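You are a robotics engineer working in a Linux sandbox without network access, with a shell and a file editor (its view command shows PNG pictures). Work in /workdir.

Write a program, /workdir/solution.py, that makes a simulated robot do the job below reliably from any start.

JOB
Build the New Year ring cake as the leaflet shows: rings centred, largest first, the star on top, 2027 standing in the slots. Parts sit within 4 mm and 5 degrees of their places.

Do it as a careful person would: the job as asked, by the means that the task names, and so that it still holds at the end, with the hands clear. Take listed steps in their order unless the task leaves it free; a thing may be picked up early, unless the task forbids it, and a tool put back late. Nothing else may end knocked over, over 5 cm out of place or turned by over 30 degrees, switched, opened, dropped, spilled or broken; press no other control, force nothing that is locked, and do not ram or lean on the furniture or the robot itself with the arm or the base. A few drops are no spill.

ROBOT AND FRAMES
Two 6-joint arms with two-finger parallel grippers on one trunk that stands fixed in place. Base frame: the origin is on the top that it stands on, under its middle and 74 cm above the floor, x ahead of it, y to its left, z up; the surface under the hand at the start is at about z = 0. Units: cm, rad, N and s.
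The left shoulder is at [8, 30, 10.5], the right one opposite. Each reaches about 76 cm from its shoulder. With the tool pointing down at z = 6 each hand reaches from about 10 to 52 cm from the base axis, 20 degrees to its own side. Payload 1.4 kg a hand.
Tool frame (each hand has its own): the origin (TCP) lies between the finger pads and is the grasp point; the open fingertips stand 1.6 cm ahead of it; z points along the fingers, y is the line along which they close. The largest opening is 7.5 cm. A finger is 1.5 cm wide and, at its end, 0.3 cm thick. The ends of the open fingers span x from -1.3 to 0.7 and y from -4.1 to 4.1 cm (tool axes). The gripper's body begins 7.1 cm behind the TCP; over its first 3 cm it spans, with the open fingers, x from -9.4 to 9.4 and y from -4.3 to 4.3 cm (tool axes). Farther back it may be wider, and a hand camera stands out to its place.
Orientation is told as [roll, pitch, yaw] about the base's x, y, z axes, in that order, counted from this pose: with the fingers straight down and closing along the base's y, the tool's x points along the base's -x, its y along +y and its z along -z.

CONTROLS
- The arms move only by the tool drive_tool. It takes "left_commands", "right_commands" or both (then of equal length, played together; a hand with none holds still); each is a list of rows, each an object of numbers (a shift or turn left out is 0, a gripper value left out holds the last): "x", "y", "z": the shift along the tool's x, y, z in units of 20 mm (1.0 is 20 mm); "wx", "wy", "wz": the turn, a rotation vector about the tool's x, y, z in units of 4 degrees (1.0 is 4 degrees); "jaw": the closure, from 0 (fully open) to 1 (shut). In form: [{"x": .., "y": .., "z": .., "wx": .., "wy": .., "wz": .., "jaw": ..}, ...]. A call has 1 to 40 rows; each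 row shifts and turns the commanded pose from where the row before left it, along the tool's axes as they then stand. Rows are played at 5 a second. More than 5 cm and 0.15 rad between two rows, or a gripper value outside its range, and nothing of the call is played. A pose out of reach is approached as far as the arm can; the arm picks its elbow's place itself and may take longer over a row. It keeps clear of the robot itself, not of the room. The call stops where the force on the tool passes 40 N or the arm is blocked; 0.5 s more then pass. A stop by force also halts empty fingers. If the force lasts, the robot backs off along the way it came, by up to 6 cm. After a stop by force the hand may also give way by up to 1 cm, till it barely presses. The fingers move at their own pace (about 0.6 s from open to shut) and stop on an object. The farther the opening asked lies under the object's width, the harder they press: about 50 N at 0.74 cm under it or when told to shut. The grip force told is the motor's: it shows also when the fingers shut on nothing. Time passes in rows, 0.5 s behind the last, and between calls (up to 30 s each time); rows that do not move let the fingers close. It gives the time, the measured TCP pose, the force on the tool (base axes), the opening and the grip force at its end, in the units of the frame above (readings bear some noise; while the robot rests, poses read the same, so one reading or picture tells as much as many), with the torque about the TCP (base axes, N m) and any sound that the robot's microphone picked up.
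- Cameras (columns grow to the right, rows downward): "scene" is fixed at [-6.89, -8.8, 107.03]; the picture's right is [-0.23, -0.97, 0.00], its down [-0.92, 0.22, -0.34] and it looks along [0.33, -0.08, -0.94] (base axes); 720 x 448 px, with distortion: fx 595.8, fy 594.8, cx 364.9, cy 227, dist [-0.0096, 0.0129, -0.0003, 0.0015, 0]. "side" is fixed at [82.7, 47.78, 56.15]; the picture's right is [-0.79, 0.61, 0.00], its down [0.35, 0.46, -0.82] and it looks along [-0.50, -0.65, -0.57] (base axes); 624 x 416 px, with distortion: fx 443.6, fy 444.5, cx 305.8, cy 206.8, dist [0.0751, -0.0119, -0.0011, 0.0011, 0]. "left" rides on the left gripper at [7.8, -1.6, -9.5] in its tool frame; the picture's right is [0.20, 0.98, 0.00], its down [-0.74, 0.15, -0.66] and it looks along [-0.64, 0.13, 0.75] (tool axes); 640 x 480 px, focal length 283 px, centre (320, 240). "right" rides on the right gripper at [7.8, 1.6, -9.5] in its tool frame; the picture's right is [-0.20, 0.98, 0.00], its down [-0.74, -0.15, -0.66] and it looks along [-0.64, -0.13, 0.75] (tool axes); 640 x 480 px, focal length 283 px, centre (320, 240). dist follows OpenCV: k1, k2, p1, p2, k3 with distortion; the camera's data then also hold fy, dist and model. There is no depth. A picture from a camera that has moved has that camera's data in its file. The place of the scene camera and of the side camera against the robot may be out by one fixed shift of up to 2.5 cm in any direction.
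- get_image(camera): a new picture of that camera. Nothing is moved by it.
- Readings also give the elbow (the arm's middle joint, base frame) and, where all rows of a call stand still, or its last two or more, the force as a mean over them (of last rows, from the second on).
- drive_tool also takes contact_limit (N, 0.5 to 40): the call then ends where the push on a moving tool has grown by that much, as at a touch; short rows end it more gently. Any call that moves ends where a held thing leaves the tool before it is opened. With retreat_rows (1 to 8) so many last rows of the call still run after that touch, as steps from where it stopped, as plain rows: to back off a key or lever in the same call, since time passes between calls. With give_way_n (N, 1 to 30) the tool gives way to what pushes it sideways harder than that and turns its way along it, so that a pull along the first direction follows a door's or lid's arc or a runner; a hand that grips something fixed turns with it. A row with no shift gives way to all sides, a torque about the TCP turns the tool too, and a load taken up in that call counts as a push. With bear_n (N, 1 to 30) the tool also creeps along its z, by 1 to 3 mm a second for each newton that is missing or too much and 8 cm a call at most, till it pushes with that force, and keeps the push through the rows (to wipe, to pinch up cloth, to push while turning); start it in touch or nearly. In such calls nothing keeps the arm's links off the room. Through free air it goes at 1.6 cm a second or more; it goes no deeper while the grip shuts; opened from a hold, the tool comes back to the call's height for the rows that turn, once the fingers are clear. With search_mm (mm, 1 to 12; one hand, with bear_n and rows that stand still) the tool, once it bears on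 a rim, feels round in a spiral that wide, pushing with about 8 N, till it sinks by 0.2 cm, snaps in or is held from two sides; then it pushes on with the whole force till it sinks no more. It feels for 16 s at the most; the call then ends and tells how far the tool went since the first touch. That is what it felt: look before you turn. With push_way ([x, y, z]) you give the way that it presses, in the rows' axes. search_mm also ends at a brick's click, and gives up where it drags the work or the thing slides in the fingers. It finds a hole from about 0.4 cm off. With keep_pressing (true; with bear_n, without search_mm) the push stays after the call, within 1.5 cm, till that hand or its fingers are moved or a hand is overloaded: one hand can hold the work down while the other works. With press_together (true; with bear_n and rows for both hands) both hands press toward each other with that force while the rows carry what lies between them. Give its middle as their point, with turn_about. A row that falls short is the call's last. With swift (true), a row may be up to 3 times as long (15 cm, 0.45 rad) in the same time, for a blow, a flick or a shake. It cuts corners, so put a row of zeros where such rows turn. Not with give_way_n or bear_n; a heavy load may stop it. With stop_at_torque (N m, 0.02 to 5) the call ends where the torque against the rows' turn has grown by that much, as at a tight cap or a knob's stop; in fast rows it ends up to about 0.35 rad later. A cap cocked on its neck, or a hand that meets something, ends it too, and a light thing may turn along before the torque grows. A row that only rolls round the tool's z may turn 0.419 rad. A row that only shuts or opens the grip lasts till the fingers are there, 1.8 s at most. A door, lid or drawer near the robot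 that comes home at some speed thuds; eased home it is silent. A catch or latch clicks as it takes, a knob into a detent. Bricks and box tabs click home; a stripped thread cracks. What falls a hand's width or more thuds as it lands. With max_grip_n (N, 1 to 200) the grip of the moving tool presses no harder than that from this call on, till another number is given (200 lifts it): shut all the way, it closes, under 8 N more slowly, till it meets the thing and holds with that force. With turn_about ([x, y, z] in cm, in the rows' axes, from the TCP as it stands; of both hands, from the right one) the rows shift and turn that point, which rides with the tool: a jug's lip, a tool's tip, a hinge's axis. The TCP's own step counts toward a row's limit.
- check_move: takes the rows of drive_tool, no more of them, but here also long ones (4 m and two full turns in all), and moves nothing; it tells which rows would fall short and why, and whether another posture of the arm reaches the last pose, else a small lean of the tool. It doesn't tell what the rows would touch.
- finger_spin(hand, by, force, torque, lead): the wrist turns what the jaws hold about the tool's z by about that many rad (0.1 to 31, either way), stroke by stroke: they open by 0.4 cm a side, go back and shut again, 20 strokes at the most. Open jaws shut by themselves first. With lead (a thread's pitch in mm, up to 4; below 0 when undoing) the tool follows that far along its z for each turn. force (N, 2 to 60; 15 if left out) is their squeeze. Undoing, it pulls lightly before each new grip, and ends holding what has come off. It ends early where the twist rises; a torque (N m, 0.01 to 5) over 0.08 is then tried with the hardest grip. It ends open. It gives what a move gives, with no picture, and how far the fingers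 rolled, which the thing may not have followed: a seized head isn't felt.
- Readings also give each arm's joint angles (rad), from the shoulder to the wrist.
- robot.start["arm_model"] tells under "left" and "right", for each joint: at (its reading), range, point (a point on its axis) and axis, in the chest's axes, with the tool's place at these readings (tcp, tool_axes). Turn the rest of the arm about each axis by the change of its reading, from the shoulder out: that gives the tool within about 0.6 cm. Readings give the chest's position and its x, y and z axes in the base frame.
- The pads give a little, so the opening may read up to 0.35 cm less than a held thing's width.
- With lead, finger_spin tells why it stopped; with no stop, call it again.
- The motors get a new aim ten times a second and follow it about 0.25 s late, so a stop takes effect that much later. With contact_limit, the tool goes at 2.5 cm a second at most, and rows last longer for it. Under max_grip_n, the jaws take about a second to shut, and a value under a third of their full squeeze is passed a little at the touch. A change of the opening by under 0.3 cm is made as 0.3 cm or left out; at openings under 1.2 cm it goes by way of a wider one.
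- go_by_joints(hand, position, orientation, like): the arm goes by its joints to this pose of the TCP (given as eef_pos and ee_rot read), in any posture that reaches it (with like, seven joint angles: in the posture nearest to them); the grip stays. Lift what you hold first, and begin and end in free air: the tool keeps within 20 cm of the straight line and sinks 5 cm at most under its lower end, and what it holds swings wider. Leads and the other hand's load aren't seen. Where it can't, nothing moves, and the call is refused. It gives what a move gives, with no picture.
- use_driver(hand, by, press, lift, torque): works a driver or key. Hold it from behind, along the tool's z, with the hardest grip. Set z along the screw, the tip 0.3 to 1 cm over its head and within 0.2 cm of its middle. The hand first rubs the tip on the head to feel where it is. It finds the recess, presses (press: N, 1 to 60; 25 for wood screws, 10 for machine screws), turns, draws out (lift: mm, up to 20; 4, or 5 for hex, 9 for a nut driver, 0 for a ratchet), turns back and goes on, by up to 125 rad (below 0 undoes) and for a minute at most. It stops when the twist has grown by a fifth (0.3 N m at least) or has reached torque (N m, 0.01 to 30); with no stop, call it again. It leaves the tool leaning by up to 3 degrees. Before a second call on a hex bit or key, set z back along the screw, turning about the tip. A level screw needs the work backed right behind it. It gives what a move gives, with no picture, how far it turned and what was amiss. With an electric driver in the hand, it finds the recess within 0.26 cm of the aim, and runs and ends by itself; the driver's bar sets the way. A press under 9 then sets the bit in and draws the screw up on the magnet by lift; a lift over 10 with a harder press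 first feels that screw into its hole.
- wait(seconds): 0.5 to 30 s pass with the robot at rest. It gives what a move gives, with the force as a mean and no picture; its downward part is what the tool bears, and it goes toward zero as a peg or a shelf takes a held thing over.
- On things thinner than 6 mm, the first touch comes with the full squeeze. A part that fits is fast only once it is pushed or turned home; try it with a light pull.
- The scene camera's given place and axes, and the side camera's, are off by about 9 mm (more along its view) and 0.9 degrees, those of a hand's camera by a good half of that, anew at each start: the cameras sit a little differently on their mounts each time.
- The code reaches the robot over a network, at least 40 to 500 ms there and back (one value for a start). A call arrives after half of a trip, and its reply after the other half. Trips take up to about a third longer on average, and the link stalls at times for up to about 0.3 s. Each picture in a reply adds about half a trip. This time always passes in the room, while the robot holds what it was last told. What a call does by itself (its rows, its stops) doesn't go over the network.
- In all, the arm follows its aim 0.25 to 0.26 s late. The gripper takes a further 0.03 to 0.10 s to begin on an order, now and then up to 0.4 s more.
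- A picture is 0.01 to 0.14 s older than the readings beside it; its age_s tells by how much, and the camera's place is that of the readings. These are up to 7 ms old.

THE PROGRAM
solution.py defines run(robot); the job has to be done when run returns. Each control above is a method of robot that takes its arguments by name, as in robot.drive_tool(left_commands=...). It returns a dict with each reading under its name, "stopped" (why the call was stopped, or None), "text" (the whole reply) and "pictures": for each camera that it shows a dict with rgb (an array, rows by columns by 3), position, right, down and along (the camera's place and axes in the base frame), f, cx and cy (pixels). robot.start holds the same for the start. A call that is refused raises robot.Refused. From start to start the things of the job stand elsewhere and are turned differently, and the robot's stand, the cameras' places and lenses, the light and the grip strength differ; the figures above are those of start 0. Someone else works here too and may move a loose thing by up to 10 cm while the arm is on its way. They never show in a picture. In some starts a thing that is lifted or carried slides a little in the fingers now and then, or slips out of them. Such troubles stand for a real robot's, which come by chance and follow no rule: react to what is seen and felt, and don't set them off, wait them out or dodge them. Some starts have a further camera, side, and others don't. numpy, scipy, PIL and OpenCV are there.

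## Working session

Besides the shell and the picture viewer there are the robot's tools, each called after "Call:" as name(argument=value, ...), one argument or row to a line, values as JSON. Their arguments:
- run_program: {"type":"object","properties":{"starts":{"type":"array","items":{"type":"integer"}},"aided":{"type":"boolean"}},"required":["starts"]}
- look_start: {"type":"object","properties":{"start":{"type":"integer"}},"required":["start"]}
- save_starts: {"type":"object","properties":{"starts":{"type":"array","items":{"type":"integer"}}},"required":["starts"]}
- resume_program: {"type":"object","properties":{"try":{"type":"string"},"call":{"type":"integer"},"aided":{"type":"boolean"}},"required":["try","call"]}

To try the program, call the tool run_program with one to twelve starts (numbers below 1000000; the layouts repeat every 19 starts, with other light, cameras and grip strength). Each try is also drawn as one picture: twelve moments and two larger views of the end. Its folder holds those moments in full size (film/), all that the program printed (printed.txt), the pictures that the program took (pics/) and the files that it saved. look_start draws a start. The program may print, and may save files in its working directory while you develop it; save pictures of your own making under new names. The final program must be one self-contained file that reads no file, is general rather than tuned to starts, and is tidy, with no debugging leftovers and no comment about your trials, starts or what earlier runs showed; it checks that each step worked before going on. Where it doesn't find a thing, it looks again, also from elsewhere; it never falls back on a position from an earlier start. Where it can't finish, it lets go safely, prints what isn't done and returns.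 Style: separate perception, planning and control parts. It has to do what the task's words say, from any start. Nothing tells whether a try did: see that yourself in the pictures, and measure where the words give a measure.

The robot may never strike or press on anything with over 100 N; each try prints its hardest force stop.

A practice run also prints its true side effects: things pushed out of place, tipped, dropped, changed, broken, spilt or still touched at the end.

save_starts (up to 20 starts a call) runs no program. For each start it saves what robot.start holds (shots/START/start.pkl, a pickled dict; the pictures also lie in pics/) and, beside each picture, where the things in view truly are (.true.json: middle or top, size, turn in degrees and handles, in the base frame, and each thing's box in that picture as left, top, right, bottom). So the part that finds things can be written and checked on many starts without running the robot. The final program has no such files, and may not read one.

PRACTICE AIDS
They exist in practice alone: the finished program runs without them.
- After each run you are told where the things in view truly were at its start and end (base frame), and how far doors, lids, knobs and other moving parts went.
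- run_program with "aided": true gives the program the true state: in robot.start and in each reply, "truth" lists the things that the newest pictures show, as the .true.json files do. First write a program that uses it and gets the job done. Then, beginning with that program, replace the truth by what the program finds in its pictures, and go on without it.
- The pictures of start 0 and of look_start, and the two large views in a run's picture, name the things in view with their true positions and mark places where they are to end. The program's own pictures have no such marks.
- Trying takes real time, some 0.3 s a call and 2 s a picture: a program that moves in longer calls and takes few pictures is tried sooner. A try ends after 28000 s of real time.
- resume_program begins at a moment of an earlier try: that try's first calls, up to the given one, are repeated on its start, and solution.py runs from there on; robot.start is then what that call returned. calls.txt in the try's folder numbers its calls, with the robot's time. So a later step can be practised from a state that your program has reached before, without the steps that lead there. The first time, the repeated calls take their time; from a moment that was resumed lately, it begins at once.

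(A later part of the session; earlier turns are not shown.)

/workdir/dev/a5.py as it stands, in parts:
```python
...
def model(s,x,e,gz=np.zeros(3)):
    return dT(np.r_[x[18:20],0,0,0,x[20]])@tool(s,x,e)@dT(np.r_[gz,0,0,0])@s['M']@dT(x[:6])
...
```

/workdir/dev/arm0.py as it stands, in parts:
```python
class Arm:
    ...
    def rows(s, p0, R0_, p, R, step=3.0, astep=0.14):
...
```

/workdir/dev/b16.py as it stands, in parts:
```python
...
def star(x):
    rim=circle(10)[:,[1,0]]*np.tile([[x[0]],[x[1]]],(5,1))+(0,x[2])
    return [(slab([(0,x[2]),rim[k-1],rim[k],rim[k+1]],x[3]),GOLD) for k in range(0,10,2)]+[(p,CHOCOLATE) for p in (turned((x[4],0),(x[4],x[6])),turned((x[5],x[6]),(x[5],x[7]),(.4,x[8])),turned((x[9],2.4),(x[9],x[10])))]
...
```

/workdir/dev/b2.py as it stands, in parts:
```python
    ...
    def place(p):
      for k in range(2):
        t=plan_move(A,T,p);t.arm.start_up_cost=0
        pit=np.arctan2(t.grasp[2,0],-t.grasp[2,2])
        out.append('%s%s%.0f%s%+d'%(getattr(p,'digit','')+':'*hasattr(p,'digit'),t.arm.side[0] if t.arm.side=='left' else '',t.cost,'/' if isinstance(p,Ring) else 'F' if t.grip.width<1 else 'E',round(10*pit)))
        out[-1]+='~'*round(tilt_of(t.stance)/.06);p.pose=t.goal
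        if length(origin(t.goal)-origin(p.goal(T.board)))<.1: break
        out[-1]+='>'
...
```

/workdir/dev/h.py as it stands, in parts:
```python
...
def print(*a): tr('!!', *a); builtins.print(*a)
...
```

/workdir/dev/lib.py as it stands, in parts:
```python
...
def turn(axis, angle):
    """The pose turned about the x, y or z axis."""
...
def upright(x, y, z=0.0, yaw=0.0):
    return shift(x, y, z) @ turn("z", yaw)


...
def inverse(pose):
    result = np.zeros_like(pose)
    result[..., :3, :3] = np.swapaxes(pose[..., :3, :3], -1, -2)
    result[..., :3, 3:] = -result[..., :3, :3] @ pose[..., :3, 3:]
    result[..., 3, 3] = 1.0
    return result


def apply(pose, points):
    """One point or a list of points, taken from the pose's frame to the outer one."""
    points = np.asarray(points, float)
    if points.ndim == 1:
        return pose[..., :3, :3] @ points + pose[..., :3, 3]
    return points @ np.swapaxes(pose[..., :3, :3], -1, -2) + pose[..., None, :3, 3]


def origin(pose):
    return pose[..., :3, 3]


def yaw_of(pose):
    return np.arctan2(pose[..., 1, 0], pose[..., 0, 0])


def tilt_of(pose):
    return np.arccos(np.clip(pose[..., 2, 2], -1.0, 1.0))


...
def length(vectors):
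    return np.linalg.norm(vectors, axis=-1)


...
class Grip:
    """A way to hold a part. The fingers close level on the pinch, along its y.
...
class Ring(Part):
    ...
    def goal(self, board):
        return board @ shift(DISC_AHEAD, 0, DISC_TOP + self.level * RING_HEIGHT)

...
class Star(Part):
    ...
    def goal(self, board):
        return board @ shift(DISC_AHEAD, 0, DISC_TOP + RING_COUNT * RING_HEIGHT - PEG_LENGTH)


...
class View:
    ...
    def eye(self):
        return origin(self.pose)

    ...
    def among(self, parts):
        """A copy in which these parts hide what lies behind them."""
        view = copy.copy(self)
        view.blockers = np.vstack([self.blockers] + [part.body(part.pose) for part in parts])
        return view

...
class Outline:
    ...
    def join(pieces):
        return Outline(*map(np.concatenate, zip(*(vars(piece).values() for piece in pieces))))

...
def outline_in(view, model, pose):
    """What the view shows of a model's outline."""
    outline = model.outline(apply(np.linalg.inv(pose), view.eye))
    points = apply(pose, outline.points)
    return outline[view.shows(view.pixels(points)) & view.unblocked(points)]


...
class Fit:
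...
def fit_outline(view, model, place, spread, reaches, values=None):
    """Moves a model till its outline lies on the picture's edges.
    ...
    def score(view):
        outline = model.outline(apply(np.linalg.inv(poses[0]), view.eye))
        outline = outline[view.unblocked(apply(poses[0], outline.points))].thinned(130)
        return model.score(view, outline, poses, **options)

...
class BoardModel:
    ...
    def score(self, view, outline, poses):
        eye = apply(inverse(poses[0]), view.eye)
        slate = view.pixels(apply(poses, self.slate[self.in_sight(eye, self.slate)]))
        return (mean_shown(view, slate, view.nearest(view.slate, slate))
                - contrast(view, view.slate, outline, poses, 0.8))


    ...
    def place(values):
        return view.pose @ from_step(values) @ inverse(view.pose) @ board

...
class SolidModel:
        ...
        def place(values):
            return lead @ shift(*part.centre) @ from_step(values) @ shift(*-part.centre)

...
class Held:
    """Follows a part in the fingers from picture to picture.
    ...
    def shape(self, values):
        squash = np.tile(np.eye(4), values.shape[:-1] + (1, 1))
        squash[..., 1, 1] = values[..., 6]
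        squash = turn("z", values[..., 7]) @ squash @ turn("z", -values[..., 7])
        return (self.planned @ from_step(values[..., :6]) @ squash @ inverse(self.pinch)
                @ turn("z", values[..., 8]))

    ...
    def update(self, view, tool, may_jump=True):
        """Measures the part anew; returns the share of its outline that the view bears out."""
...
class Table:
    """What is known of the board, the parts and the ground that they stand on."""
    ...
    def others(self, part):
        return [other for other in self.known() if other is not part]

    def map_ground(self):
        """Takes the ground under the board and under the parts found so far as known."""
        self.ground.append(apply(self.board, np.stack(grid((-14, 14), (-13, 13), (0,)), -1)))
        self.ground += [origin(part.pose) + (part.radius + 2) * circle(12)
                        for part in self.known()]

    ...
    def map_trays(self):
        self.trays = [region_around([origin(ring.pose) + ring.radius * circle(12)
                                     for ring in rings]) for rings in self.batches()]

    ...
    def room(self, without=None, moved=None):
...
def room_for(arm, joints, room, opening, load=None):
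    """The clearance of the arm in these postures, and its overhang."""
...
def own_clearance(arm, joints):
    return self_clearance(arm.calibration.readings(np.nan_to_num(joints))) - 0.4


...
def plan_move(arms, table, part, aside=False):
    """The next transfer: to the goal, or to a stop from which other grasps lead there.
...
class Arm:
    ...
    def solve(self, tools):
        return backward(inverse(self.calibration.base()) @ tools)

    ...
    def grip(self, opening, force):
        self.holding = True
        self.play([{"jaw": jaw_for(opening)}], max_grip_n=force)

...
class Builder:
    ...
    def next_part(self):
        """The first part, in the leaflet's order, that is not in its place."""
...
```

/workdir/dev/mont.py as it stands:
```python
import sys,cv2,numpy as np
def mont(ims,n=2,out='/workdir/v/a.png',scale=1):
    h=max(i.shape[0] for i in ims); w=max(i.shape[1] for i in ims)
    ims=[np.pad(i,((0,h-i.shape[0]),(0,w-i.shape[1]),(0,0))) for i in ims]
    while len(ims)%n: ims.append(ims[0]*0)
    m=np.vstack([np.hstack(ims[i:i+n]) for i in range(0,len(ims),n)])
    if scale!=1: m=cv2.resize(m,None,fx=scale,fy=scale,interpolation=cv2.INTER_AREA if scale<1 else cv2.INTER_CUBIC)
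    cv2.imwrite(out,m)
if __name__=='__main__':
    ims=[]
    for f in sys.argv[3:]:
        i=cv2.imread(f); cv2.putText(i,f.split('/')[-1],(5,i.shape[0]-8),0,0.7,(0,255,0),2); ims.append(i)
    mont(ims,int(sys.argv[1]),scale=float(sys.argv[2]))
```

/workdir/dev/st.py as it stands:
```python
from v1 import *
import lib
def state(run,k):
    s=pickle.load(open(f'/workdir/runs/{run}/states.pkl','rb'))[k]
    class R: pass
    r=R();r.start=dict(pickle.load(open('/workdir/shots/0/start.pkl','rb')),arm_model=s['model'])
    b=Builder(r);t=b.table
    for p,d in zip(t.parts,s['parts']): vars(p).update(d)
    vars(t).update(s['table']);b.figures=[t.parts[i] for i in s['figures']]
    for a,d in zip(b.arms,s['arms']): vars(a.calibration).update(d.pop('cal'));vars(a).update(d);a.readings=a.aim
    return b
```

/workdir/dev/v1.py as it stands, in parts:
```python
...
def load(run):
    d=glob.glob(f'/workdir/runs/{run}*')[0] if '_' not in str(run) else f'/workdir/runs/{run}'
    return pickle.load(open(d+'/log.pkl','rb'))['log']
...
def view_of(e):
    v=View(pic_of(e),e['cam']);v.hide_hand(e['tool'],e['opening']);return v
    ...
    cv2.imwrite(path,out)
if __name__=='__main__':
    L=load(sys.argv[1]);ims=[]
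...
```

View /workdir/v/a.png

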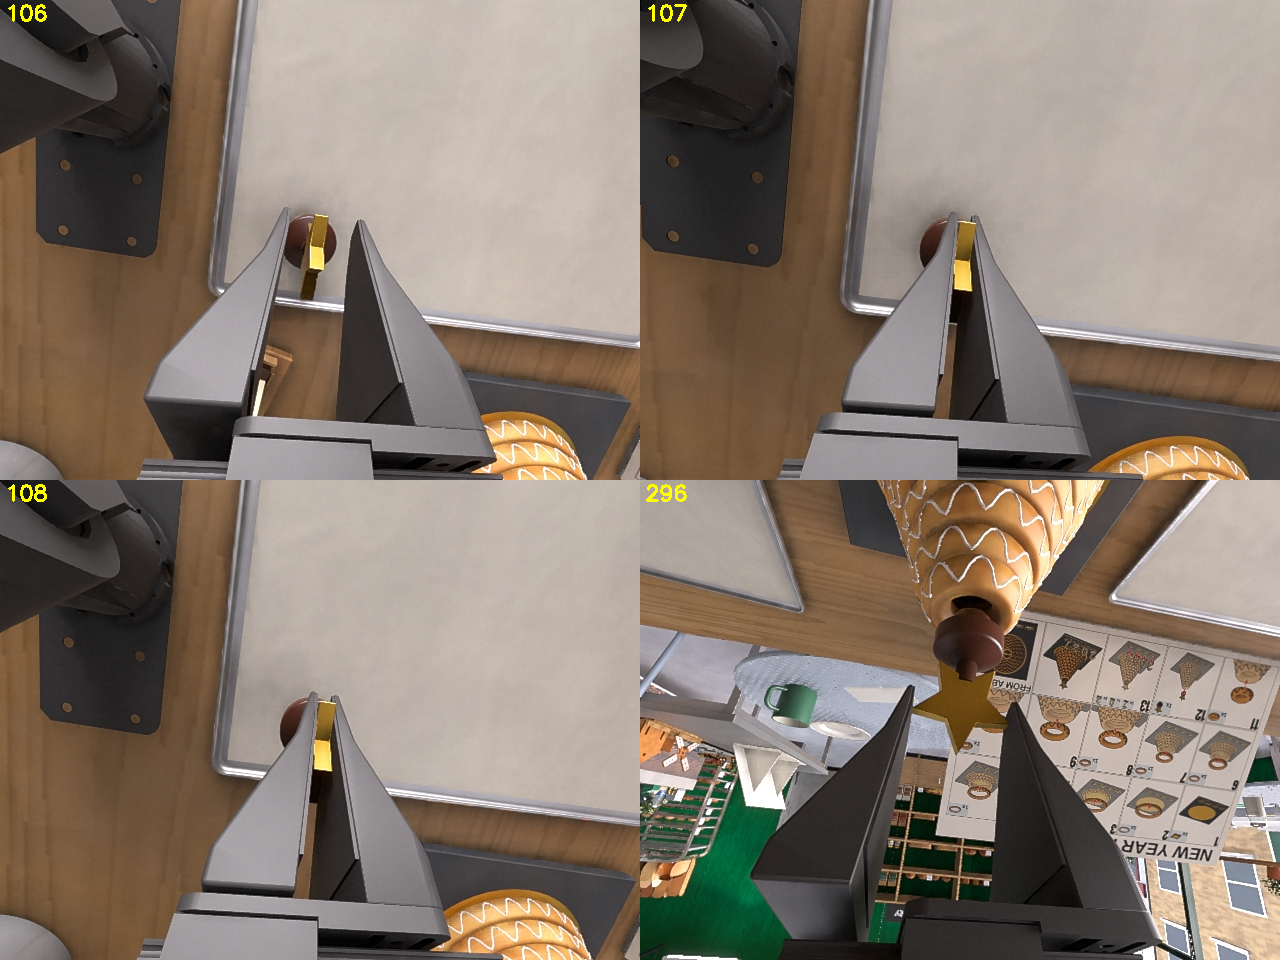

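```bash
cd /workdir/dev; ls; head -30 m4.py; for r in ../runs/03[5-9]* ../runs/04*; do echo $(basename $r) $(grep -cE "(figure .|star) (left|right)" $r/trace.txt 2>/dev/null); done | tr '\n' ' '
```

```text
_res.py
a1.py
a10.py
a2.py
a3.py
a4.py
a5.py
a6.py
a7.py
a8.py
a9.py
arm0.py
b1.py
b10.py
b11.py
b12.py
b13.py
b14.py
b15.py
b16.py
b17.py
b18.py
b2.py
b3.py
b4.py
b5.py
b6.py
b7.py
b8.py
b9.py
build.sh
c1.py
c2.py
c3.py
c4.py
cal1.pkl
crop.py
drop.py
e1.py
e2.py
ed.py
exp1.py
exp2.py
exp3.py
exp4.py
finger.pkl
g1.py
g2.py
g3.py
g4.py
g5.py
g6.py
h.py
h_truth.py
k1.py
k2.pkl
k2.py
k3.py
k4.py
k5.py
k6.py
k7.py
kin.py
lib.py
lib_043.py
lib_044.py
m1.py
m2.py
m3.py
m4.py
m5.py
m6.py
mont.py
n1.py
n2.py
n3.py
n4.py
n5.py
n6.py
o1.py
o2.py
o3.py
r1.py
r2.py
r3.py
r4.py
r5.py
r6.py
resume.sh
s1.py
s16.pkl
s2.py
s3.py
s4.py
s5.py
show.py
sol_031.py
st.py
sum.sh
t1.py
t10.py
t11.py
t12.py
t13.py
t14.py
t2.py
t3.py
t4.py
t5.py
t6.py
t7.py
t8.py
t9.py
t_common.py
tr.sh
trace.txt
v1.py
vis0.py
w1.py
w2.py
w3.py
w4.py
w5.py
w6.py
w7.py
from st import *
import time
rng=np.random.default_rng(int(sys.argv[1]))
def desc(plan,p):
    g=plan.goal;T1=p.pose@plan.stance@plan.grasp;T2=g@plan.grasp
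    return '%s %.1f w%.1f ->%s T%d (%.2f,%.2f)'%(plan.arm.side[0],plan.cost,plan.grip.width,origin(g).round(0),np.degrees(tilt_of(g)),tilt_of(T1@FINGERS_DOWN),tilt_of(T2@FINGERS_DOWN))
for trial in range(int(sys.argv[2])):
    run=('041_start110',12) 
    b=state(*run);t=b.table
    star=trial%3==2
    p=t.star if star else t.figures[rng.integers(4)]
    while True:
        c=apply(t.board,(rng.uniform(-22,-7),rng.uniform(-14,14),0)) if not star else apply(t.board,(rng.uniform(-18,12),rng.uniform(-16,22),0))
        on=t.over_board(shift(*c))
        pose=upright(c[0],c[1],on*1.0,rng.uniform(-3.2,3.2))@(shift(z=1.3)@turn('y',1.8)@upright(0,0,-3,rng.choice([-.2,.2])) if star else shift(z=.4)@turn('y',rng.choice([-1,1])*np.pi/2)@shift(z=-2.9))
        if t.room(p).sunk(p.body(pose))<=0: break
    p.pose=pose;out=[];t0=time.time()
    for k in range(4):
        plan=plan_move(b.arms,t,p);out.append(desc(plan,p));p.pose=plan.goal
        if not np.isfinite(plan.cost) or b.in_place(p): break
    print(p.name[-4:],c[:2].round(0),'top %d'%np.degrees(np.arctan2(pose[1,2],pose[0,2])),'|',' | '.join(out),'%.0fs'%(time.time()-t0),flush=True)
035_start9 036_start9 037_start110 5 037_start113 5 037_start9 0 038_start9 039_start3 0 039_start9 0 040_start9 0 041_start110 16 041_start9 0 042_start9 0 043_start110 1 044_start110 12 045_start21 0 045_start23 0 045_start30 0 046_start21 0 046_start23 0 046_start30 0 047_start110 6 048_start21 14 
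```

```bash
cd /workdir/dev; cat > p1.py <<'E'
from v1 import *
import lib,os
T=Table([np.eye(4)]*2)
def sequences(runs):
    for run in runs:
        L=load(run);seq=[]
        for i,e in enumerate(L):
            if 'held' not in e or e['part'] is None or e['part']<10 or len(e['held'])!=9: continue
            if e['held'][1]==0 and e['held'][3]==0 and seq: yield run,seq;seq=[]
            seq.append(dict(e,i=i))
        if seq: yield run,seq
def truth(e,p,pose):
    B=e['truth']['slate cake board'];tb=upright(*B['centre'][:2],0,np.radians(B['yaw']+90));M=e['board']@inverse(tb)
    names={'0':['chocolate figure zero'],'7':['chocolate figure seven'],'2':['two0','two1']}[p.digit] if isinstance(p,Figure) else ['chocolate star topper']
    c=apply(pose,(0,0,2.9 if isinstance(p,Figure) else 3.45))
    t=min((e['truth'][n] for n in names if n in e['truth']),key=lambda t:length(apply(M,t['centre'])-c))
    dy=(np.degrees(yaw_of(pose)-yaw_of(M))-(t['yaw']+90)+90)%180-90
    return c-apply(M,t['centre']),t['tilt'],dy,t['foot_top_z'][0]
if __name__=='__main__':
    S=list(sequences(['037_start110','037_start113','041_start110','044_start110','047_start110','048_start21']))
    out=[]
    for run,seq in S:
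        seq=seq[:9]
        for e in seq: e['truth']={k:v for k,v in e['truth'].items() if 'ring' not in k}
        out.append((run,seq))
    pickle.dump(out,open('p1.pkl','wb'));print(len(out),sum(len(s) for _,s in out))
E
python3 p1.py; cat > p2.py <<'E'
from p1 import *
def replay(run,seq,verbose=False,Held=Held):
    e=seq[0];p=T.parts[e['part']]
    flat=abs(e['pinch'][0,1])>.7
    g=Grip(e['pinch'],0.8 if flat else 4.0,3,1,np.zeros(1))
    h=Held(p,g,np.eye(4),np.eye(4));h.planned=e['planned'];h.values=e['held'].copy();rows=[];prev=None
    for e in seq:
        for q,pose in zip(T.parts,e['poses']): q.pose=pose;q.lost=pose is None
        if prev is not None: h.values=h.values+e['held']-prev
        prev=e['after']
        old=e['tool']@h.shape(e['after']);to=truth(e,p,old)
        jump=not(len(rows)>2 and (1.1<to[3]<1.98 or 14<to[3]<15.25))
        s=h.update(view_of(e).among(T.others(p)),e['tool'],jump)
        new=e['tool']@h.shape(h.values);tn=truth(e,p,new)
        rows.append((np.degrees(tilt_of(old))-to[1],to[2],length(to[0][:2]),np.degrees(tilt_of(new))-tn[1],tn[2],length(tn[0][:2]),s,to[0][2],tn[0][2],to[1]))
        if verbose: print('  #%d'%e['i'],'%.2f'%s,h.values[:6],'T%d/%d'%(np.degrees(tilt_of(new)),tn[1]),'Y%.0f'%tn[2],tn[0],'| old',e['after'][:6],'T%d'%np.degrees(tilt_of(old)),to[0])
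    return p,flat,np.array(rows)
def job(k):
    run,seq=D[k];p,flat,r=replay(run,seq);return k,run,seq[0]['i'],seq[0]['side'][0],p.name[-4:],flat,r
D=pickle.load(open('p1.pkl','rb'))
if __name__=='__main__':
    if len(sys.argv)>1:
        for k in sys.argv[1:]: print(k);replay(*D[int(k)],True)
    else:
        import multiprocessing as mp
        R=mp.Pool(2).map(job,range(len(D)));A=[]
        for k,run,i,side,name,flat,r in R:
            if r[:,-1].max()>60: continue
            m=np.abs(r).mean(0);x=np.abs(r).max(0);A.append(np.r_[m,flat])
            if max(x[0],x[3])>3.5 or max(x[1],x[4])>3: print(k,run[:3],i,side,name,'flat' if flat else 'edge',len(r),'old T%.0f Y%.0f d%.2f | new T%.0f Y%.0f d%.2f s%.2f'%(*x[:2],m[2],*x[3:5],m[5],m[6]))
        A=np.array(A)
        for f in (0,1): print('flat',f,(A[:,-1]==f).sum(),A[A[:,-1]==f].mean(0)[:9])
E
time OMP_NUM_THREADS=1 python3 p2.py
```

```text
44 277
1 037 123 r re 7 flat 5 old T2 Y1 d0.20 | new T6 Y2 d0.24 s0.61
2 037 131 r re 2 flat 7 old T1 Y2 d0.15 | new T10 Y1 d0.32 s0.75
5 037 141 r re 7 flat 7 old T3 Y1 d0.35 | new T13 Y1 d0.22 s0.64
6 037 151 r re 2 flat 9 old T7 Y2 d0.63 | new T6 Y2 d0.22 s0.78
7 037 173 r re 0 flat 9 old T6 Y2 d0.56 | new T8 Y2 d0.47 s0.67
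8 037 186 r re 2 flat 5 old T1 Y1 d0.17 | new T4 Y1 d0.64 s0.86
11 041 130 l re 2 flat 9 old T4 Y7 d0.79 | new T7 Y8 d0.65 s0.65
17 044 87 r star edge 9 old T4 Y2 d0.20 | new T4 Y2 d0.20 s0.77
29 047 28 r re 0 flat 9 old T4 Y2 d0.20 | new T4 Y2 d0.20 s0.76
30 048 107 l star flat 7 old T12 Y7 d0.47 | new T12 Y7 d0.47 s0.75
33 048 126 l re 2 flat 6 old T8 Y2 d0.21 | new T8 Y2 d0.21 s0.63
35 048 144 l re 2 flat 7 old T6 Y2 d0.21 | new T6 Y2 d0.21 s0.72
36 048 158 l re 7 flat 9 old T4 Y5 d0.22 | new T4 Y5 d0.22 s0.84
37 048 188 l re 7 flat 9 old T5 Y6 d0.27 | new T5 Y6 d0.27 s0.83
38 048 225 l re 7 flat 9 old T2 Y5 d0.20 | new T2 Y5 d0.20 s0.85
39 048 261 l re 7 flat 7 old T1 Y3 d0.26 | new T1 Y3 d0.26 s0.79
flat 0 21 [0.59 0.69 0.19 0.56 0.71 0.18 0.78 0.13 0.13]
flat 1 21 [2.29 1.47 0.3  2.86 1.53 0.29 0.76 0.26 0.27]
real	0m43.345s
user	1m15.672s
sys	0m2.524s
```

```bash
cd /workdir/dev; cat > p3.py <<'E'
from p2 import *
import p2,multiprocessing as mp
P=dict(pd=0.01,ps=0.02,pj=0,y=0.05,r=0.012,w=0.008,gain=1.1)
for a in sys.argv[1:]:
    if '=' in a: k,v=a.split('=');P[k]=float(v)
class H(Held):
    def __init__(s,part,grip,a,b):
        Held.__init__(s,part,grip,a,b);s.flat=grip.width<1
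        if s.flat:
            s.drift=np.array([0.08,P['y'],0.025,P['r'],P['pd'],P['w'],1e-4,1e-4,1e-4])
            s.slip=np.array([0.45,P['y'],0.06,P['r'],P['ps'],P['w'],1e-4,1e-4,1e-4])
    def slid(self, view, model, place):
        if not self.flat or P['pj']: yield from Held.slid(self,view,model,place);return
        outline = outline_in(view, model, place(0 * self.values))
        if len(outline.points)<=8: return
        slides = np.zeros((25, len(self.values)))
        slides[:, 0] = np.linspace(-1.2, 1.2, 25)
        lead = slides[model.score(view, outline, place(slides)).argmax()]
        fit = fit_outline(view, model, lambda change: place(lead + change), self.drift*(2,1,2,1,1,1,1,1,1), (4, 3, 2, 2))
        fit.values = fit.values + lead
        yield fit
    def update(s,view,tool,may_jump=True):
        if s.flat: s.values=s.values*(1,0,1,0,1,0,1,1,1)
        return Held.update(s,view,tool,may_jump)
def job(k):
    run,seq=D[k];p,flat,r=replay(run,seq,False,H);return k,run,seq[0]['i'],seq[0]['side'][0],p.name[-4:],flat,r
if __name__=='__main__':
    ks=[a for a in sys.argv[1:] if '=' not in a]
    for k in ks: print(k);replay(*D[int(k)],True,H)
    if not ks:
        R=mp.Pool(2).map(job,[k for k in range(len(D)) if abs(D[k][1][0]['pinch'][0,1])>.7]);A=[]
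        for k,run,i,side,name,flat,r in R:
            if r[:,-1].max()>60: continue
            m=np.abs(r).mean(0);x=np.abs(r).max(0);A.append(m)
            if x[3]>3.5 or x[4]>3 or m[6]<.62: print(k,run[:3],i,side,name,len(r),'old T%.0f Y%.0f d%.2f | new T%.0f Y%.0f d%.2f s%.2f'%(*x[:2],m[2],*x[3:5],m[5],m[6]))
        print(np.mean(A,0)[:9])
E
export OMP_NUM_THREADS=1; python3 p3.py; python3 p3.py pd=0.003 ps=0.005
```

```text
5 037 141 r re 7 7 old T3 Y1 d0.35 | new T1 Y1 d0.26 s0.48
6 037 151 r re 2 9 old T7 Y2 d0.63 | new T7 Y1 d0.20 s0.71
7 037 173 r re 0 9 old T6 Y2 d0.56 | new T9 Y1 d0.27 s0.61
11 041 130 l re 2 9 old T4 Y7 d0.79 | new T3 Y0 d0.77 s0.61
[2.29 1.47 0.3  0.82 0.38 0.25 0.71 0.26 0.23]
5 037 141 r re 7 7 old T3 Y1 d0.35 | new T1 Y1 d0.25 s0.49
6 037 151 r re 2 9 old T7 Y2 d0.63 | new T15 Y1 d0.28 s0.64
7 037 173 r re 0 9 old T6 Y2 d0.56 | new T7 Y1 d0.27 s0.57
11 041 130 l re 2 9 old T4 Y7 d0.79 | new T7 Y0 d0.92 s0.56
37 048 188 l re 7 9 old T5 Y6 d0.27 | new T1 Y1 d0.28 s0.62
39 048 261 l re 7 7 old T1 Y3 d0.26 | new T2 Y1 d0.28 s0.58
[2.29 1.47 0.3  0.92 0.39 0.26 0.68 0.26 0.23]
```

```bash
cd /workdir/dev; export OMP_NUM_THREADS=1; python3 p3.py 5 6 7 11 37 | tr -s ' '
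```

```text
5
 #141 0.00 [ 0.07 -0. 0.19 -0. 0. -0. ] T0/0 Y-1 [ 0.02 -0.02 -0.26] | old [ 0.13 0.01 0.12 0.01 -0. 0.02] T0 [-0.03 0.02 -0.32]
 #142 0.00 [0.07 0. 0.19 0. 0. 0. ] T0/0 Y-1 [ 0.03 0.02 -0.25] | old [-0.04 0.04 0.35 0.01 -0.01 0. ] T0 [ 0.02 -0.08 -0.08]
 #143 0.70 [-0.11 0.02 0.05 0.01 -0.01 -0. ] T0/0 Y-0 [-0.23 -0.31 -0.03] | old [-0.33 0.07 0.12 0. -0.05 -0.01] T1 [-0.26 -0.43 0.05]
 #144 0.68 [-0.13 0.03 0.04 0.01 -0.01 -0. ] T2/2 Y-1 [-0.31 -0.18 0.02] | old [-0.3 0.18 0.05 -0.02 -0.05 -0. ] T1 [-0.39 -0.26 0.03]
 #145 0.72 [-0.14 0.03 0.03 0. -0.02 -0. ] T2/2 Y-0 [-0.31 -0.26 0.07] | old [-0.29 0.17 0.05 -0.02 -0.05 0. ] T0 [-0.39 -0.33 0.09]
 #146 0.64 [-0.14 0.03 0.03 0.01 -0.02 -0. ] T2/2 Y-0 [-0.2 -0.27 0.01] | old [-0.29 0.18 0.04 -0.02 -0.05 0. ] T0 [-0.28 -0.35 0.03]
 #147 0.60 [-0.14 0.05 0.03 0. -0.02 -0. ] T2/3 Y-1 [-0.23 -0.15 -0.09] | old [-0.3 0.17 0.05 -0.02 -0.05 -0. ] T0 [-0.3 -0.24 -0.06]
6
 #151 0.00 [ 0.03 0. 0.08 0. -0. -0. ] T0/0 Y-0 [-0.05 -0.09 -0.14] | old [-0.09 0.05 0.27 0.01 -0.02 -0. ] T1 [-0.08 -0.18 0.05]
 #152 0.82 [ 0.07 0.05 0.12 0. 0. -0. ] T0/0 Y-0 [-0.03 -0.12 -0.12] | old [-0.18 0.11 0.45 -0. -0.02 -0. ] T0 [ 0.01 -0.32 0.21]
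 #153 0.78 [ 0.06 0.04 0.11 0.01 0.01 -0. ] T1/1 Y-0 [-0.14 -0.26 -0.23] | old [-0.46 0.13 0.9 -0. -0.03 -0.01] T0 [-0.19 -0.67 0.57]
 #154 0.90 [ 0.07 0.03 0.12 0.01 0. -0. ] T2/1 Y-1 [-0.24 -0.14 -0.3 ] | old [-0.75 0.16 1.36 -0.01 -0.07 -0.02] T2 [-0.33 -0.75 0.97]
 #155 0.90 [ 0.09 0.03 0.13 0.01 -0.01 -0. ] T3/2 Y-1 [-0.19 -0.12 -0.36] | old [-0.77 0.19 1.35 -0.01 -0.09 -0.02] T1 [-0.29 -0.7 0.92]
 #156 0.88 [ 0.09 0.03 0.13 0.01 -0.01 -0. ] T4/4 Y-1 [-0.1 -0.1 -0.2] | old [-0.78 0.19 1.35 -0.01 -0.09 -0.02] T0 [-0.19 -0.65 1.09]
 #157 0.77 [ 0.12 0.01 0.1 0.01 -0.09 -0. ] T0/0 Y-1 [-0.15 -0.07 -0.54] | old [-0.82 0.21 1.82 -0.02 -0.12 -0.01] T1 [-0.27 -0.76 1.27]
 #158 0.63 [ 0.12 0.03 0.1 0.02 -0.09 -0. ] T2/0 Y-1 [-0.04 -0.2 -0.45] | old [-1.12 0.25 1.73 -0.02 -0.25 -0. ] T7 [-0.21 -0.82 1.35]
 #159 0.70 [ 0.23 0. 0.17 0.01 -0.15 -0.01] T7/0 Y-1 [-0.2 -0.2 -0.51] | old [-0.61 0.17 1.19 -0.02 -0.26 -0.01] T0 [-0.29 -0.46 0.68]
7
 #173 0.85 [-0.01 0.01 0.17 0. 0.01 -0. ] T0/0 Y0 [-0.27 0.05 -0.28] | old [-0.17 0.15 0.31 -0.02 -0.01 -0. ] T1 [-0.3 -0.08 -0.14]
 #174 0.78 [-0.01 0. 0.17 0. 0.01 -0. ] T0/0 Y0 [-0.27 -0.01 -0.24] | old [-0.17 0.16 0.32 -0.03 -0.01 -0. ] T1 [-0.3 -0.15 -0.09]
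 #175 0.64 [-0.04 0.03 0.15 0. 0.01 -0. ] T2/2 Y-0 [-0.06 -0.01 -0.14] | old [-0.49 0.2 0.9 -0.03 -0.01 0.01] T0 [-0.14 -0.41 0.62]
 #176 0.73 [-0.04 0.03 0.15 0.01 0.01 -0. ] T2/2 Y-1 [-0.09 -0.12 -0.11] | old [-0.49 0.19 0.91 -0.02 -0.01 0. ] T0 [-0.17 -0.51 0.66]
 #177 0.76 [-0.04 0.03 0.15 0.01 0.01 -0. ] T1/1 Y-0 [-0.1 -0.08 -0.11] | old [-0.51 0.16 0.92 -0.01 -0.02 -0.01] T0 [-0.17 -0.48 0.66]
 #178 0.74 [-0.01 0.03 0.17 0.01 0.01 -0. ] T1/1 Y-1 [-0.16 -0.11 -0.22] | old [-0.77 0.15 1.41 -0. -0.04 -0.03] T1 [-0.23 -0.74 1.03]
 #179 0.72 [-0.04 0.01 0.12 0.01 -0.03 -0.01] T1/0 Y-0 [-0.11 -0.04 -0.22] | old [-0.73 0.15 1.43 -0.01 -0.05 -0.02] T0 [-0.18 -0.59 1.12]
 #180 0.00 [-0.04 0. 0.12 0. -0.03 -0. ] T4/13 Y0 [-0.14 -0.53 -1.09] | old [-0.85 0.12 1.34 -0.01 -0.23 -0.03] T7 [-0.2 -0.71 0.22]
 #181 0.30 [-0.04 0. 0.12 0. -0.03 0. ] T11/6 Y-0 [-0.01 -0.72 -0.77] | old [-0.85 0.09 1.35 -0. -0.23 -0.04] T0 [-0.06 -0.75 0.55]
11
 #130 0.57 [-0.34 -0.06 1.07 0. -0.01 -0.01] T0/1 Y-0 [ 0.38 -1.1 0.23] | old [-0.23 -0.12 0.78 0.01 0.06 -0.01] T3 [ 0.44 -1.16 -0.05]
 #131 0.68 [-0.19 -0.11 0.89 0.02 -0.05 0. ] T3/1 Y-0 [ 0.22 -0.85 0.04] | old [-0.24 -0.14 0.86 0.02 -0.06 0. ] T3 [ 0.24 -0.88 0.01]
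 #132 0.60 [-0.18 -0.08 0.89 0.01 -0.05 0. ] T0/4 Y-0 [ 0.24 -0.6 -0.28] | old [-0.24 -0.15 0.86 0.02 -0.07 0.01] T0 [ 0.28 -0.63 -0.31]
 #133 0.57 [-0.18 -0.08 0.9 0.01 -0.06 0. ] T0/4 Y-0 [ 0.16 -0.65 -0.12] | old [-0.23 -0.16 0.86 0.03 -0.08 0.01] T0 [ 0.19 -0.66 -0.15]
 #134 0.53 [-0.18 -0.09 0.93 0.01 -0.06 -0. ] T2/3 Y0 [ 0.09 -0.82 -0.27] | old [-0.25 -0.16 0.91 0.03 -0.09 0.01] T0 [ 0.11 -0.8 -0.28]
 #135 0.63 [-0.18 -0.09 0.94 0.01 -0.06 -0. ] T2/2 Y-0 [ 0.19 -0.72 -0.23] | old [-0.25 -0.15 0.92 0.02 -0.11 0.01] T1 [ 0.21 -0.67 -0.25]
 #136 0.67 [-0.11 -0.09 1.07 0.01 -0.13 -0. ] T0/1 Y0 [ 0.2 -0.63 -0.14] | old [-0.26 -0.15 0.97 0.02 -0.13 0. ] T0 [ 0.24 -0.79 -0.23]
 #137 0.65 [-0.11 -0.08 1.08 0.01 -0.13 -0. ] T0/1 Y-0 [ 0.01 -0.65 -0.09] | old [-0.26 -0.14 0.97 0.02 -0.21 0.02] T4 [ 0.04 -0.63 -0.17]
 #138 0.58 [-0.1 -0.07 1.09 0.01 -0.14 0. ] T4/5 Y0 [ 0.07 -0.63 -0. ] | old [-0.14 -0.26 0.68 -0. -0.23 0.13] T1 [ 0.25 -0.52 -0.4 ]
37
 #188 0.72 [-0.13 -0. 0.16 -0. 0.01 0. ] T0/0 Y-0 [-0.61 -0. -0.13] | old [-0.34 0.01 0.33 -0.01 -0.07 0.07] T4 [-0.6 0. 0.05]
 #189 0.90 [-0.13 -0. 0.15 -0. 0.01 0. ] T0/0 Y-0 [-0.63 0.03 -0.05] | old [-0.35 0.02 0.34 -0.01 -0.08 0.07] T4 [-0.61 0.03 0.15]
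 #190 0.61 [-0.13 0.01 0.16 -0. 0.01 0. ] T5/4 Y0 [ 0.13 -0.08 0.12] | old [-0.37 0.04 0.36 -0.02 -0.08 0.08] T0 [ 0.15 -0.07 0.33]
 #191 0.66 [ 0.24 0. -0.16 0.02 0.02 0.01] T6/4 Y1 [ 0.12 0.29 -0.25] | old [-0.11 0.09 0.13 -0.03 -0.02 0.09] T3 [0.12 0.06 0.07]
 #192 0.62 [-0.15 0.01 0.12 -0. 0.02 0. ] T2/1 Y0 [ 0.1 -0.12 0.07] | old [-0.14 0.08 0.16 -0.03 0.01 0.09] T1 [ 0.09 -0.09 0.11]
 #193 0.61 [-0.15 0.01 0.12 -0. 0.01 0. ] T1/2 Y0 [ 0.12 -0.2 0.08] | old [-0.14 0.08 0.16 -0.03 0.01 0.09] T0 [ 0.11 -0.16 0.12]
 #194 0.58 [-0.15 0.01 0.12 -0. 0.01 0. ] T1/2 Y0 [ 0.1 -0.15 0.02] | old [-0.14 0.08 0.16 -0.03 0.01 0.09] T0 [ 0.09 -0.13 0.07]
 #195 0.56 [-0.16 0. 0.12 -0. 0.01 0. ] T1/2 Y0 [ 0.04 -0.25 0.03] | old [-0.14 0.08 0.16 -0.03 0.01 0.09] T0 [ 0.02 -0.22 0.07]
 #196 0.54 [-0.16 0.01 0.12 -0. 0.01 0. ] T1/2 Y0 [ 0.12 -0.19 0.07] | old [-0.14 0.08 0.16 -0.03 0.01 0.09] T0 [ 0.12 -0.16 0.11]
```

```bash
cd /workdir/dev; export OMP_NUM_THREADS=1; for a in "y=0.1 r=0.025" "y=0.1 r=0.025 w=0.015" "y=0.1 r=0.025 pj=1 ps=0.08 pd=0.02" "y=0.1 r=0.025 ps=0.035 pd=0.015"; do echo "== $a"; python3 p3.py $a; done
```

```text
== y=0.1 r=0.025
5 037 141 r re 7 7 old T3 Y1 d0.35 | new T1 Y1 d0.26 s0.48
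6 037 151 r re 2 9 old T7 Y2 d0.63 | new T10 Y1 d0.23 s0.77
7 037 173 r re 0 9 old T6 Y2 d0.56 | new T9 Y1 d0.23 s0.66
11 041 130 l re 2 9 old T4 Y7 d0.79 | new T6 Y0 d0.96 s0.59
33 048 126 l re 2 6 old T8 Y2 d0.21 | new T1 Y1 d0.17 s0.59
[2.29 1.47 0.3  0.85 0.37 0.26 0.71 0.26 0.23]
== y=0.1 r=0.025 w=0.015
5 037 141 r re 7 7 old T3 Y1 d0.35 | new T2 Y1 d0.27 s0.50
6 037 151 r re 2 9 old T7 Y2 d0.63 | new T10 Y1 d0.23 s0.78
7 037 173 r re 0 9 old T6 Y2 d0.56 | new T8 Y1 d0.29 s0.51
11 041 130 l re 2 9 old T4 Y7 d0.79 | new T6 Y0 d0.97 s0.58
37 048 188 l re 7 9 old T5 Y6 d0.27 | new T1 Y3 d0.29 s0.72
38 048 225 l re 7 9 old T2 Y5 d0.20 | new T3 Y3 d0.24 s0.78
[2.29 1.47 0.3  0.91 0.56 0.27 0.72 0.26 0.23]
== y=0.1 r=0.025 pj=1 ps=0.08 pd=0.02
2 037 131 r re 2 7 old T1 Y2 d0.15 | new T18 Y1 d0.59 s0.64
5 037 141 r re 7 7 old T3 Y1 d0.35 | new T13 Y1 d0.29 s0.66
6 037 151 r re 2 9 old T7 Y2 d0.63 | new T6 Y1 d0.22 s0.77
7 037 173 r re 0 9 old T6 Y2 d0.56 | new T8 Y1 d0.29 s0.54
11 041 130 l re 2 9 old T4 Y7 d0.79 | new T6 Y1 d0.71 s0.64
29 047 28 r re 0 9 old T4 Y2 d0.20 | new T4 Y1 d0.20 s0.75
30 048 107 l star 7 old T12 Y7 d0.47 | new T9 Y1 d0.24 s0.72
33 048 126 l re 2 6 old T8 Y2 d0.21 | new T7 Y1 d0.24 s0.64
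35 048 144 l re 2 7 old T6 Y2 d0.21 | new T6 Y2 d0.20 s0.71
38 048 225 l re 7 9 old T2 Y5 d0.20 | new T6 Y1 d0.31 s0.76
[2.29 1.47 0.3  2.14 0.41 0.27 0.72 0.26 0.25]
== y=0.1 r=0.025 ps=0.035 pd=0.015
5 037 141 r re 7 7 old T3 Y1 d0.35 | new T2 Y1 d0.28 s0.50
6 037 151 r re 2 9 old T7 Y2 d0.63 | new T14 Y1 d0.29 s0.75
7 037 173 r re 0 9 old T6 Y2 d0.56 | new T10 Y1 d0.28 s0.63
11 041 130 l re 2 9 old T4 Y7 d0.79 | new T5 Y1 d0.69 s0.65
33 048 126 l re 2 6 old T8 Y2 d0.21 | new T1 Y1 d0.17 s0.62
[2.29 1.47 0.3  1.04 0.37 0.25 0.71 0.26 0.23]
```

```bash
cd /workdir; cat > dev/q1.py <<'E'
"plans all layouts from the truth"
from v1 import *
import lib,json,time,multiprocessing as mp
def builder(k):
    class R: pass
    r=R();r.start=pickle.load(open(f'/workdir/shots/{k}/start.pkl','rb'));b=Builder(r);t=b.table
    tt={}
    for f in glob.glob(f'/workdir/shots/{k}/pics/*.true.json'):
        x=json.load(open(f));x=x if isinstance(x,list) else x['things']
        for o in x: tt[(o['name'],tuple(o['centre']),max(o['size']))]=o
    tt=list(tt.values());pose=lambda o,z:upright(*o['centre'][:2],z,np.radians(o['yaw']+90))
    t.board=pose(next(o for o in tt if 'board' in o['name']),0)
    for p in t.rings: p.pose=pose(min((o for o in tt if 'ring' in o['name']),key=lambda o:abs(max(o['size'])-2*p.radius)),.4)@turn('z',-np.pi/2)
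    t.star.pose=pose(next(o for o in tt if 'star' in o['name']),.4)
    twos=[o for o in tt if 'two' in o['name']]
    for p in t.figures: p.pose=pose(twos.pop() if p.digit=='2' else next(o for o in tt if {'0':'zero','7':'seven'}[p.digit] in o['name']),.8)
    for p in t.parts: p.lost=False
    t.map_ground();t.map_trays()
    d=[length(origin(a.foot)-origin(t.board)) for a in b.arms]
    for a,x in zip(b.arms,d): a.handicap=min((x-min(d))/10,2.)
    return b
def clear(plan,p,t):
    a=plan.arm;room=t.room(p);tools=np.array([p.pose@plan.stance@plan.grasp,plan.goal@plan.grasp]);j=a.solve(tools)
    return min(room_for(a,j,room,o)[0].min() for o in (plan.grip.width,plan.grip.width+1.5)),own_clearance(a,j).min()
def job(k):
    b=builder(k);t=b.table;out=[];t0=time.time()
    for n in range(25):
        p=b.next_part()
        if p is None: break
        plan=plan_move(b.arms,t,p);c,o=clear(plan,p,t);tip=tilt_of(plan.stance)
        name=p.name.replace(' cm ring','').split()[-1]
        out.append('%s%s%.0f'%(name,plan.arm.side[0].upper(),plan.cost)+('e' if isinstance(p,Figure) and plan.grip.width>1 else 'f' if isinstance(p,Star) and plan.grip.width<1 else '')+('c%.1f'%c if c<1 else '')+('o%.1f'%o if o<1 else '')+('t%.2f'%tip if tip>.01 else ''))
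        if not np.isfinite(plan.cost): break
        p.pose=plan.goal
    return '%2d '%k+' '.join(out)+' %.0fs'%(time.time()-t0)
if __name__=='__main__':
    for s in mp.Pool(2).imap(job,list(map(int,sys.argv[1:])) or range(19)): print(s,flush=True)
E
cd dev; export OMP_NUM_THREADS=1; time python3 q1.py
```

```text
 0 16.0R3 14.8R2 13.6R2 12.4R1 11.2R1 10.0R5c0.6 8.8R0 7.6R1 6.4R1 5.2R1 starR2 7R0 2R0 0R0 2R0 9s
 1 16.0R2 14.8R2 13.6R2 12.4R1 11.2R1 10.0R4 8.8R0 7.6R1 6.4R1 5.2R1 starR4c0.2 7R0 2R0 0R2o0.4t0.06 2R0 9s
 2 16.0L3 14.8R3 13.6L1 12.4R3 11.2R2 10.0L1 8.8L1 7.6R2 6.4L1 5.2R2 starL7fc0.1 2L0 0L0 2L0 7L0 9s
 3 16.0R2 14.8R2 13.6R2 12.4R1 11.2R1 10.0L14 10.0R2 8.8R0 7.6R1 6.4R1 5.2R1 starR2 7R0 2R0 0R1 2R0 11s
 4 16.0R2 14.8R3 13.6R2 12.4R1 11.2R1 10.0R5c0.6 8.8R0 7.6R1 6.4R1 5.2R1 starR2 7R0 2R0 0R1o0.1 2R0 8s
 5 16.0R2 14.8R2 13.6R3 12.4R1 11.2R1 10.0R5c0.6 8.8R0 7.6R1 6.4R1 5.2R1 starR2 7R0 2R0 0R0 2R0 8s
 6 16.0R1 14.8R3 13.6R1 12.4R1 11.2R1 10.0R2 8.8R0 7.6R1 6.4R1 5.2R1 starR2 0R1o0.5 7R0 2R0 2R2o0.1t0.06 9s
 7 16.0R2 14.8R4 13.6R2 12.4R1 11.2R1 10.0R5c0.6 8.8R0 7.6R2 6.4R1 5.2R1 starR2 7R0 2R0 0R1 2R0 8s
 8 16.0R2 14.8R2 13.6R2 12.4R1 11.2R1 10.0R4 8.8R0 7.6R1 6.4R1 5.2R1 starR2 7R0 2R0 0R1o0.3 2R0 9s
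 9 16.0R2 14.8R3 13.6R2 12.4R1 11.2R1 10.0L14 10.0R2 8.8R1 7.6R1 6.4R1 5.2R1 starR2 7R0 2R0 0R1o0.1 2R0 9s
10 16.0R1 14.8R3 13.6R1 12.4R1 11.2R1 10.0R2 8.8R0 7.6R1 6.4R1 5.2R1 starR2 2R3o0.4t0.18 0R3o0.1t0.12 7R0 2R0 9s
11 16.0L2 14.8R3 13.6L2 12.4R3 11.2R4 10.0L1 8.8L1 7.6R2 6.4L1 5.2L3 starL4fo0.7 2L0 0L1 2L0 7L0 8s
12 16.0R2 14.8R3 13.6R3 12.4R1 11.2R1 10.0L14 10.0R2 8.8R0 7.6R1 6.4R1 5.2R1 starR2 7R0 2R0 0R1o0.2 2R0 9s
13 16.0R3 14.8R3 13.6R2 12.4R1 11.2R1 10.0R5c0.6 8.8R0 7.6R1 6.4R1 5.2R1 starR2 7R0 2R0 0R3o0.4t0.12 2R0 8s
14 16.0R1 14.8R3 13.6R2 12.4R1 11.2R1 10.0R3 8.8R0 7.6R1 6.4R1 5.2R1 starR2 2L10c0.7t0.24 0R4o0.2t0.18 7R0 2R3o0.2t0.12 11s
15 16.0R1 14.8R2 13.6R1 12.4R1 11.2R1 10.0R2 8.8R0 7.6R0 6.4R1 5.2R1 starR2 0R3o0.2t0.06 7R0 2R1o0.4 2R6o0.4t0.30 8s
16 16.0R3 14.8R3 13.6R2 12.4R1 11.2R1 10.0R5c0.6 8.8R0 7.6R1 6.4R1 5.2R1 starR2 7R0 2R0 0R0 2R0 8s
17 16.0R2 14.8R2 13.6R2 12.4R1 11.2R1 10.0R3 8.8R0 7.6R1 6.4R1 5.2R1 starR10 starR2 7R0 2R0 0R0 2R0 12s
18 16.0R2 14.8R3 13.6R3 12.4R1 11.2R1 10.0L14 10.0R3 8.8R1 7.6R1 6.4R1 5.2R1 starR2 7R0 2R0 0R1 2R0 9s
real	1m28.171s
user	2m43.087s
sys	0m8.162s
```

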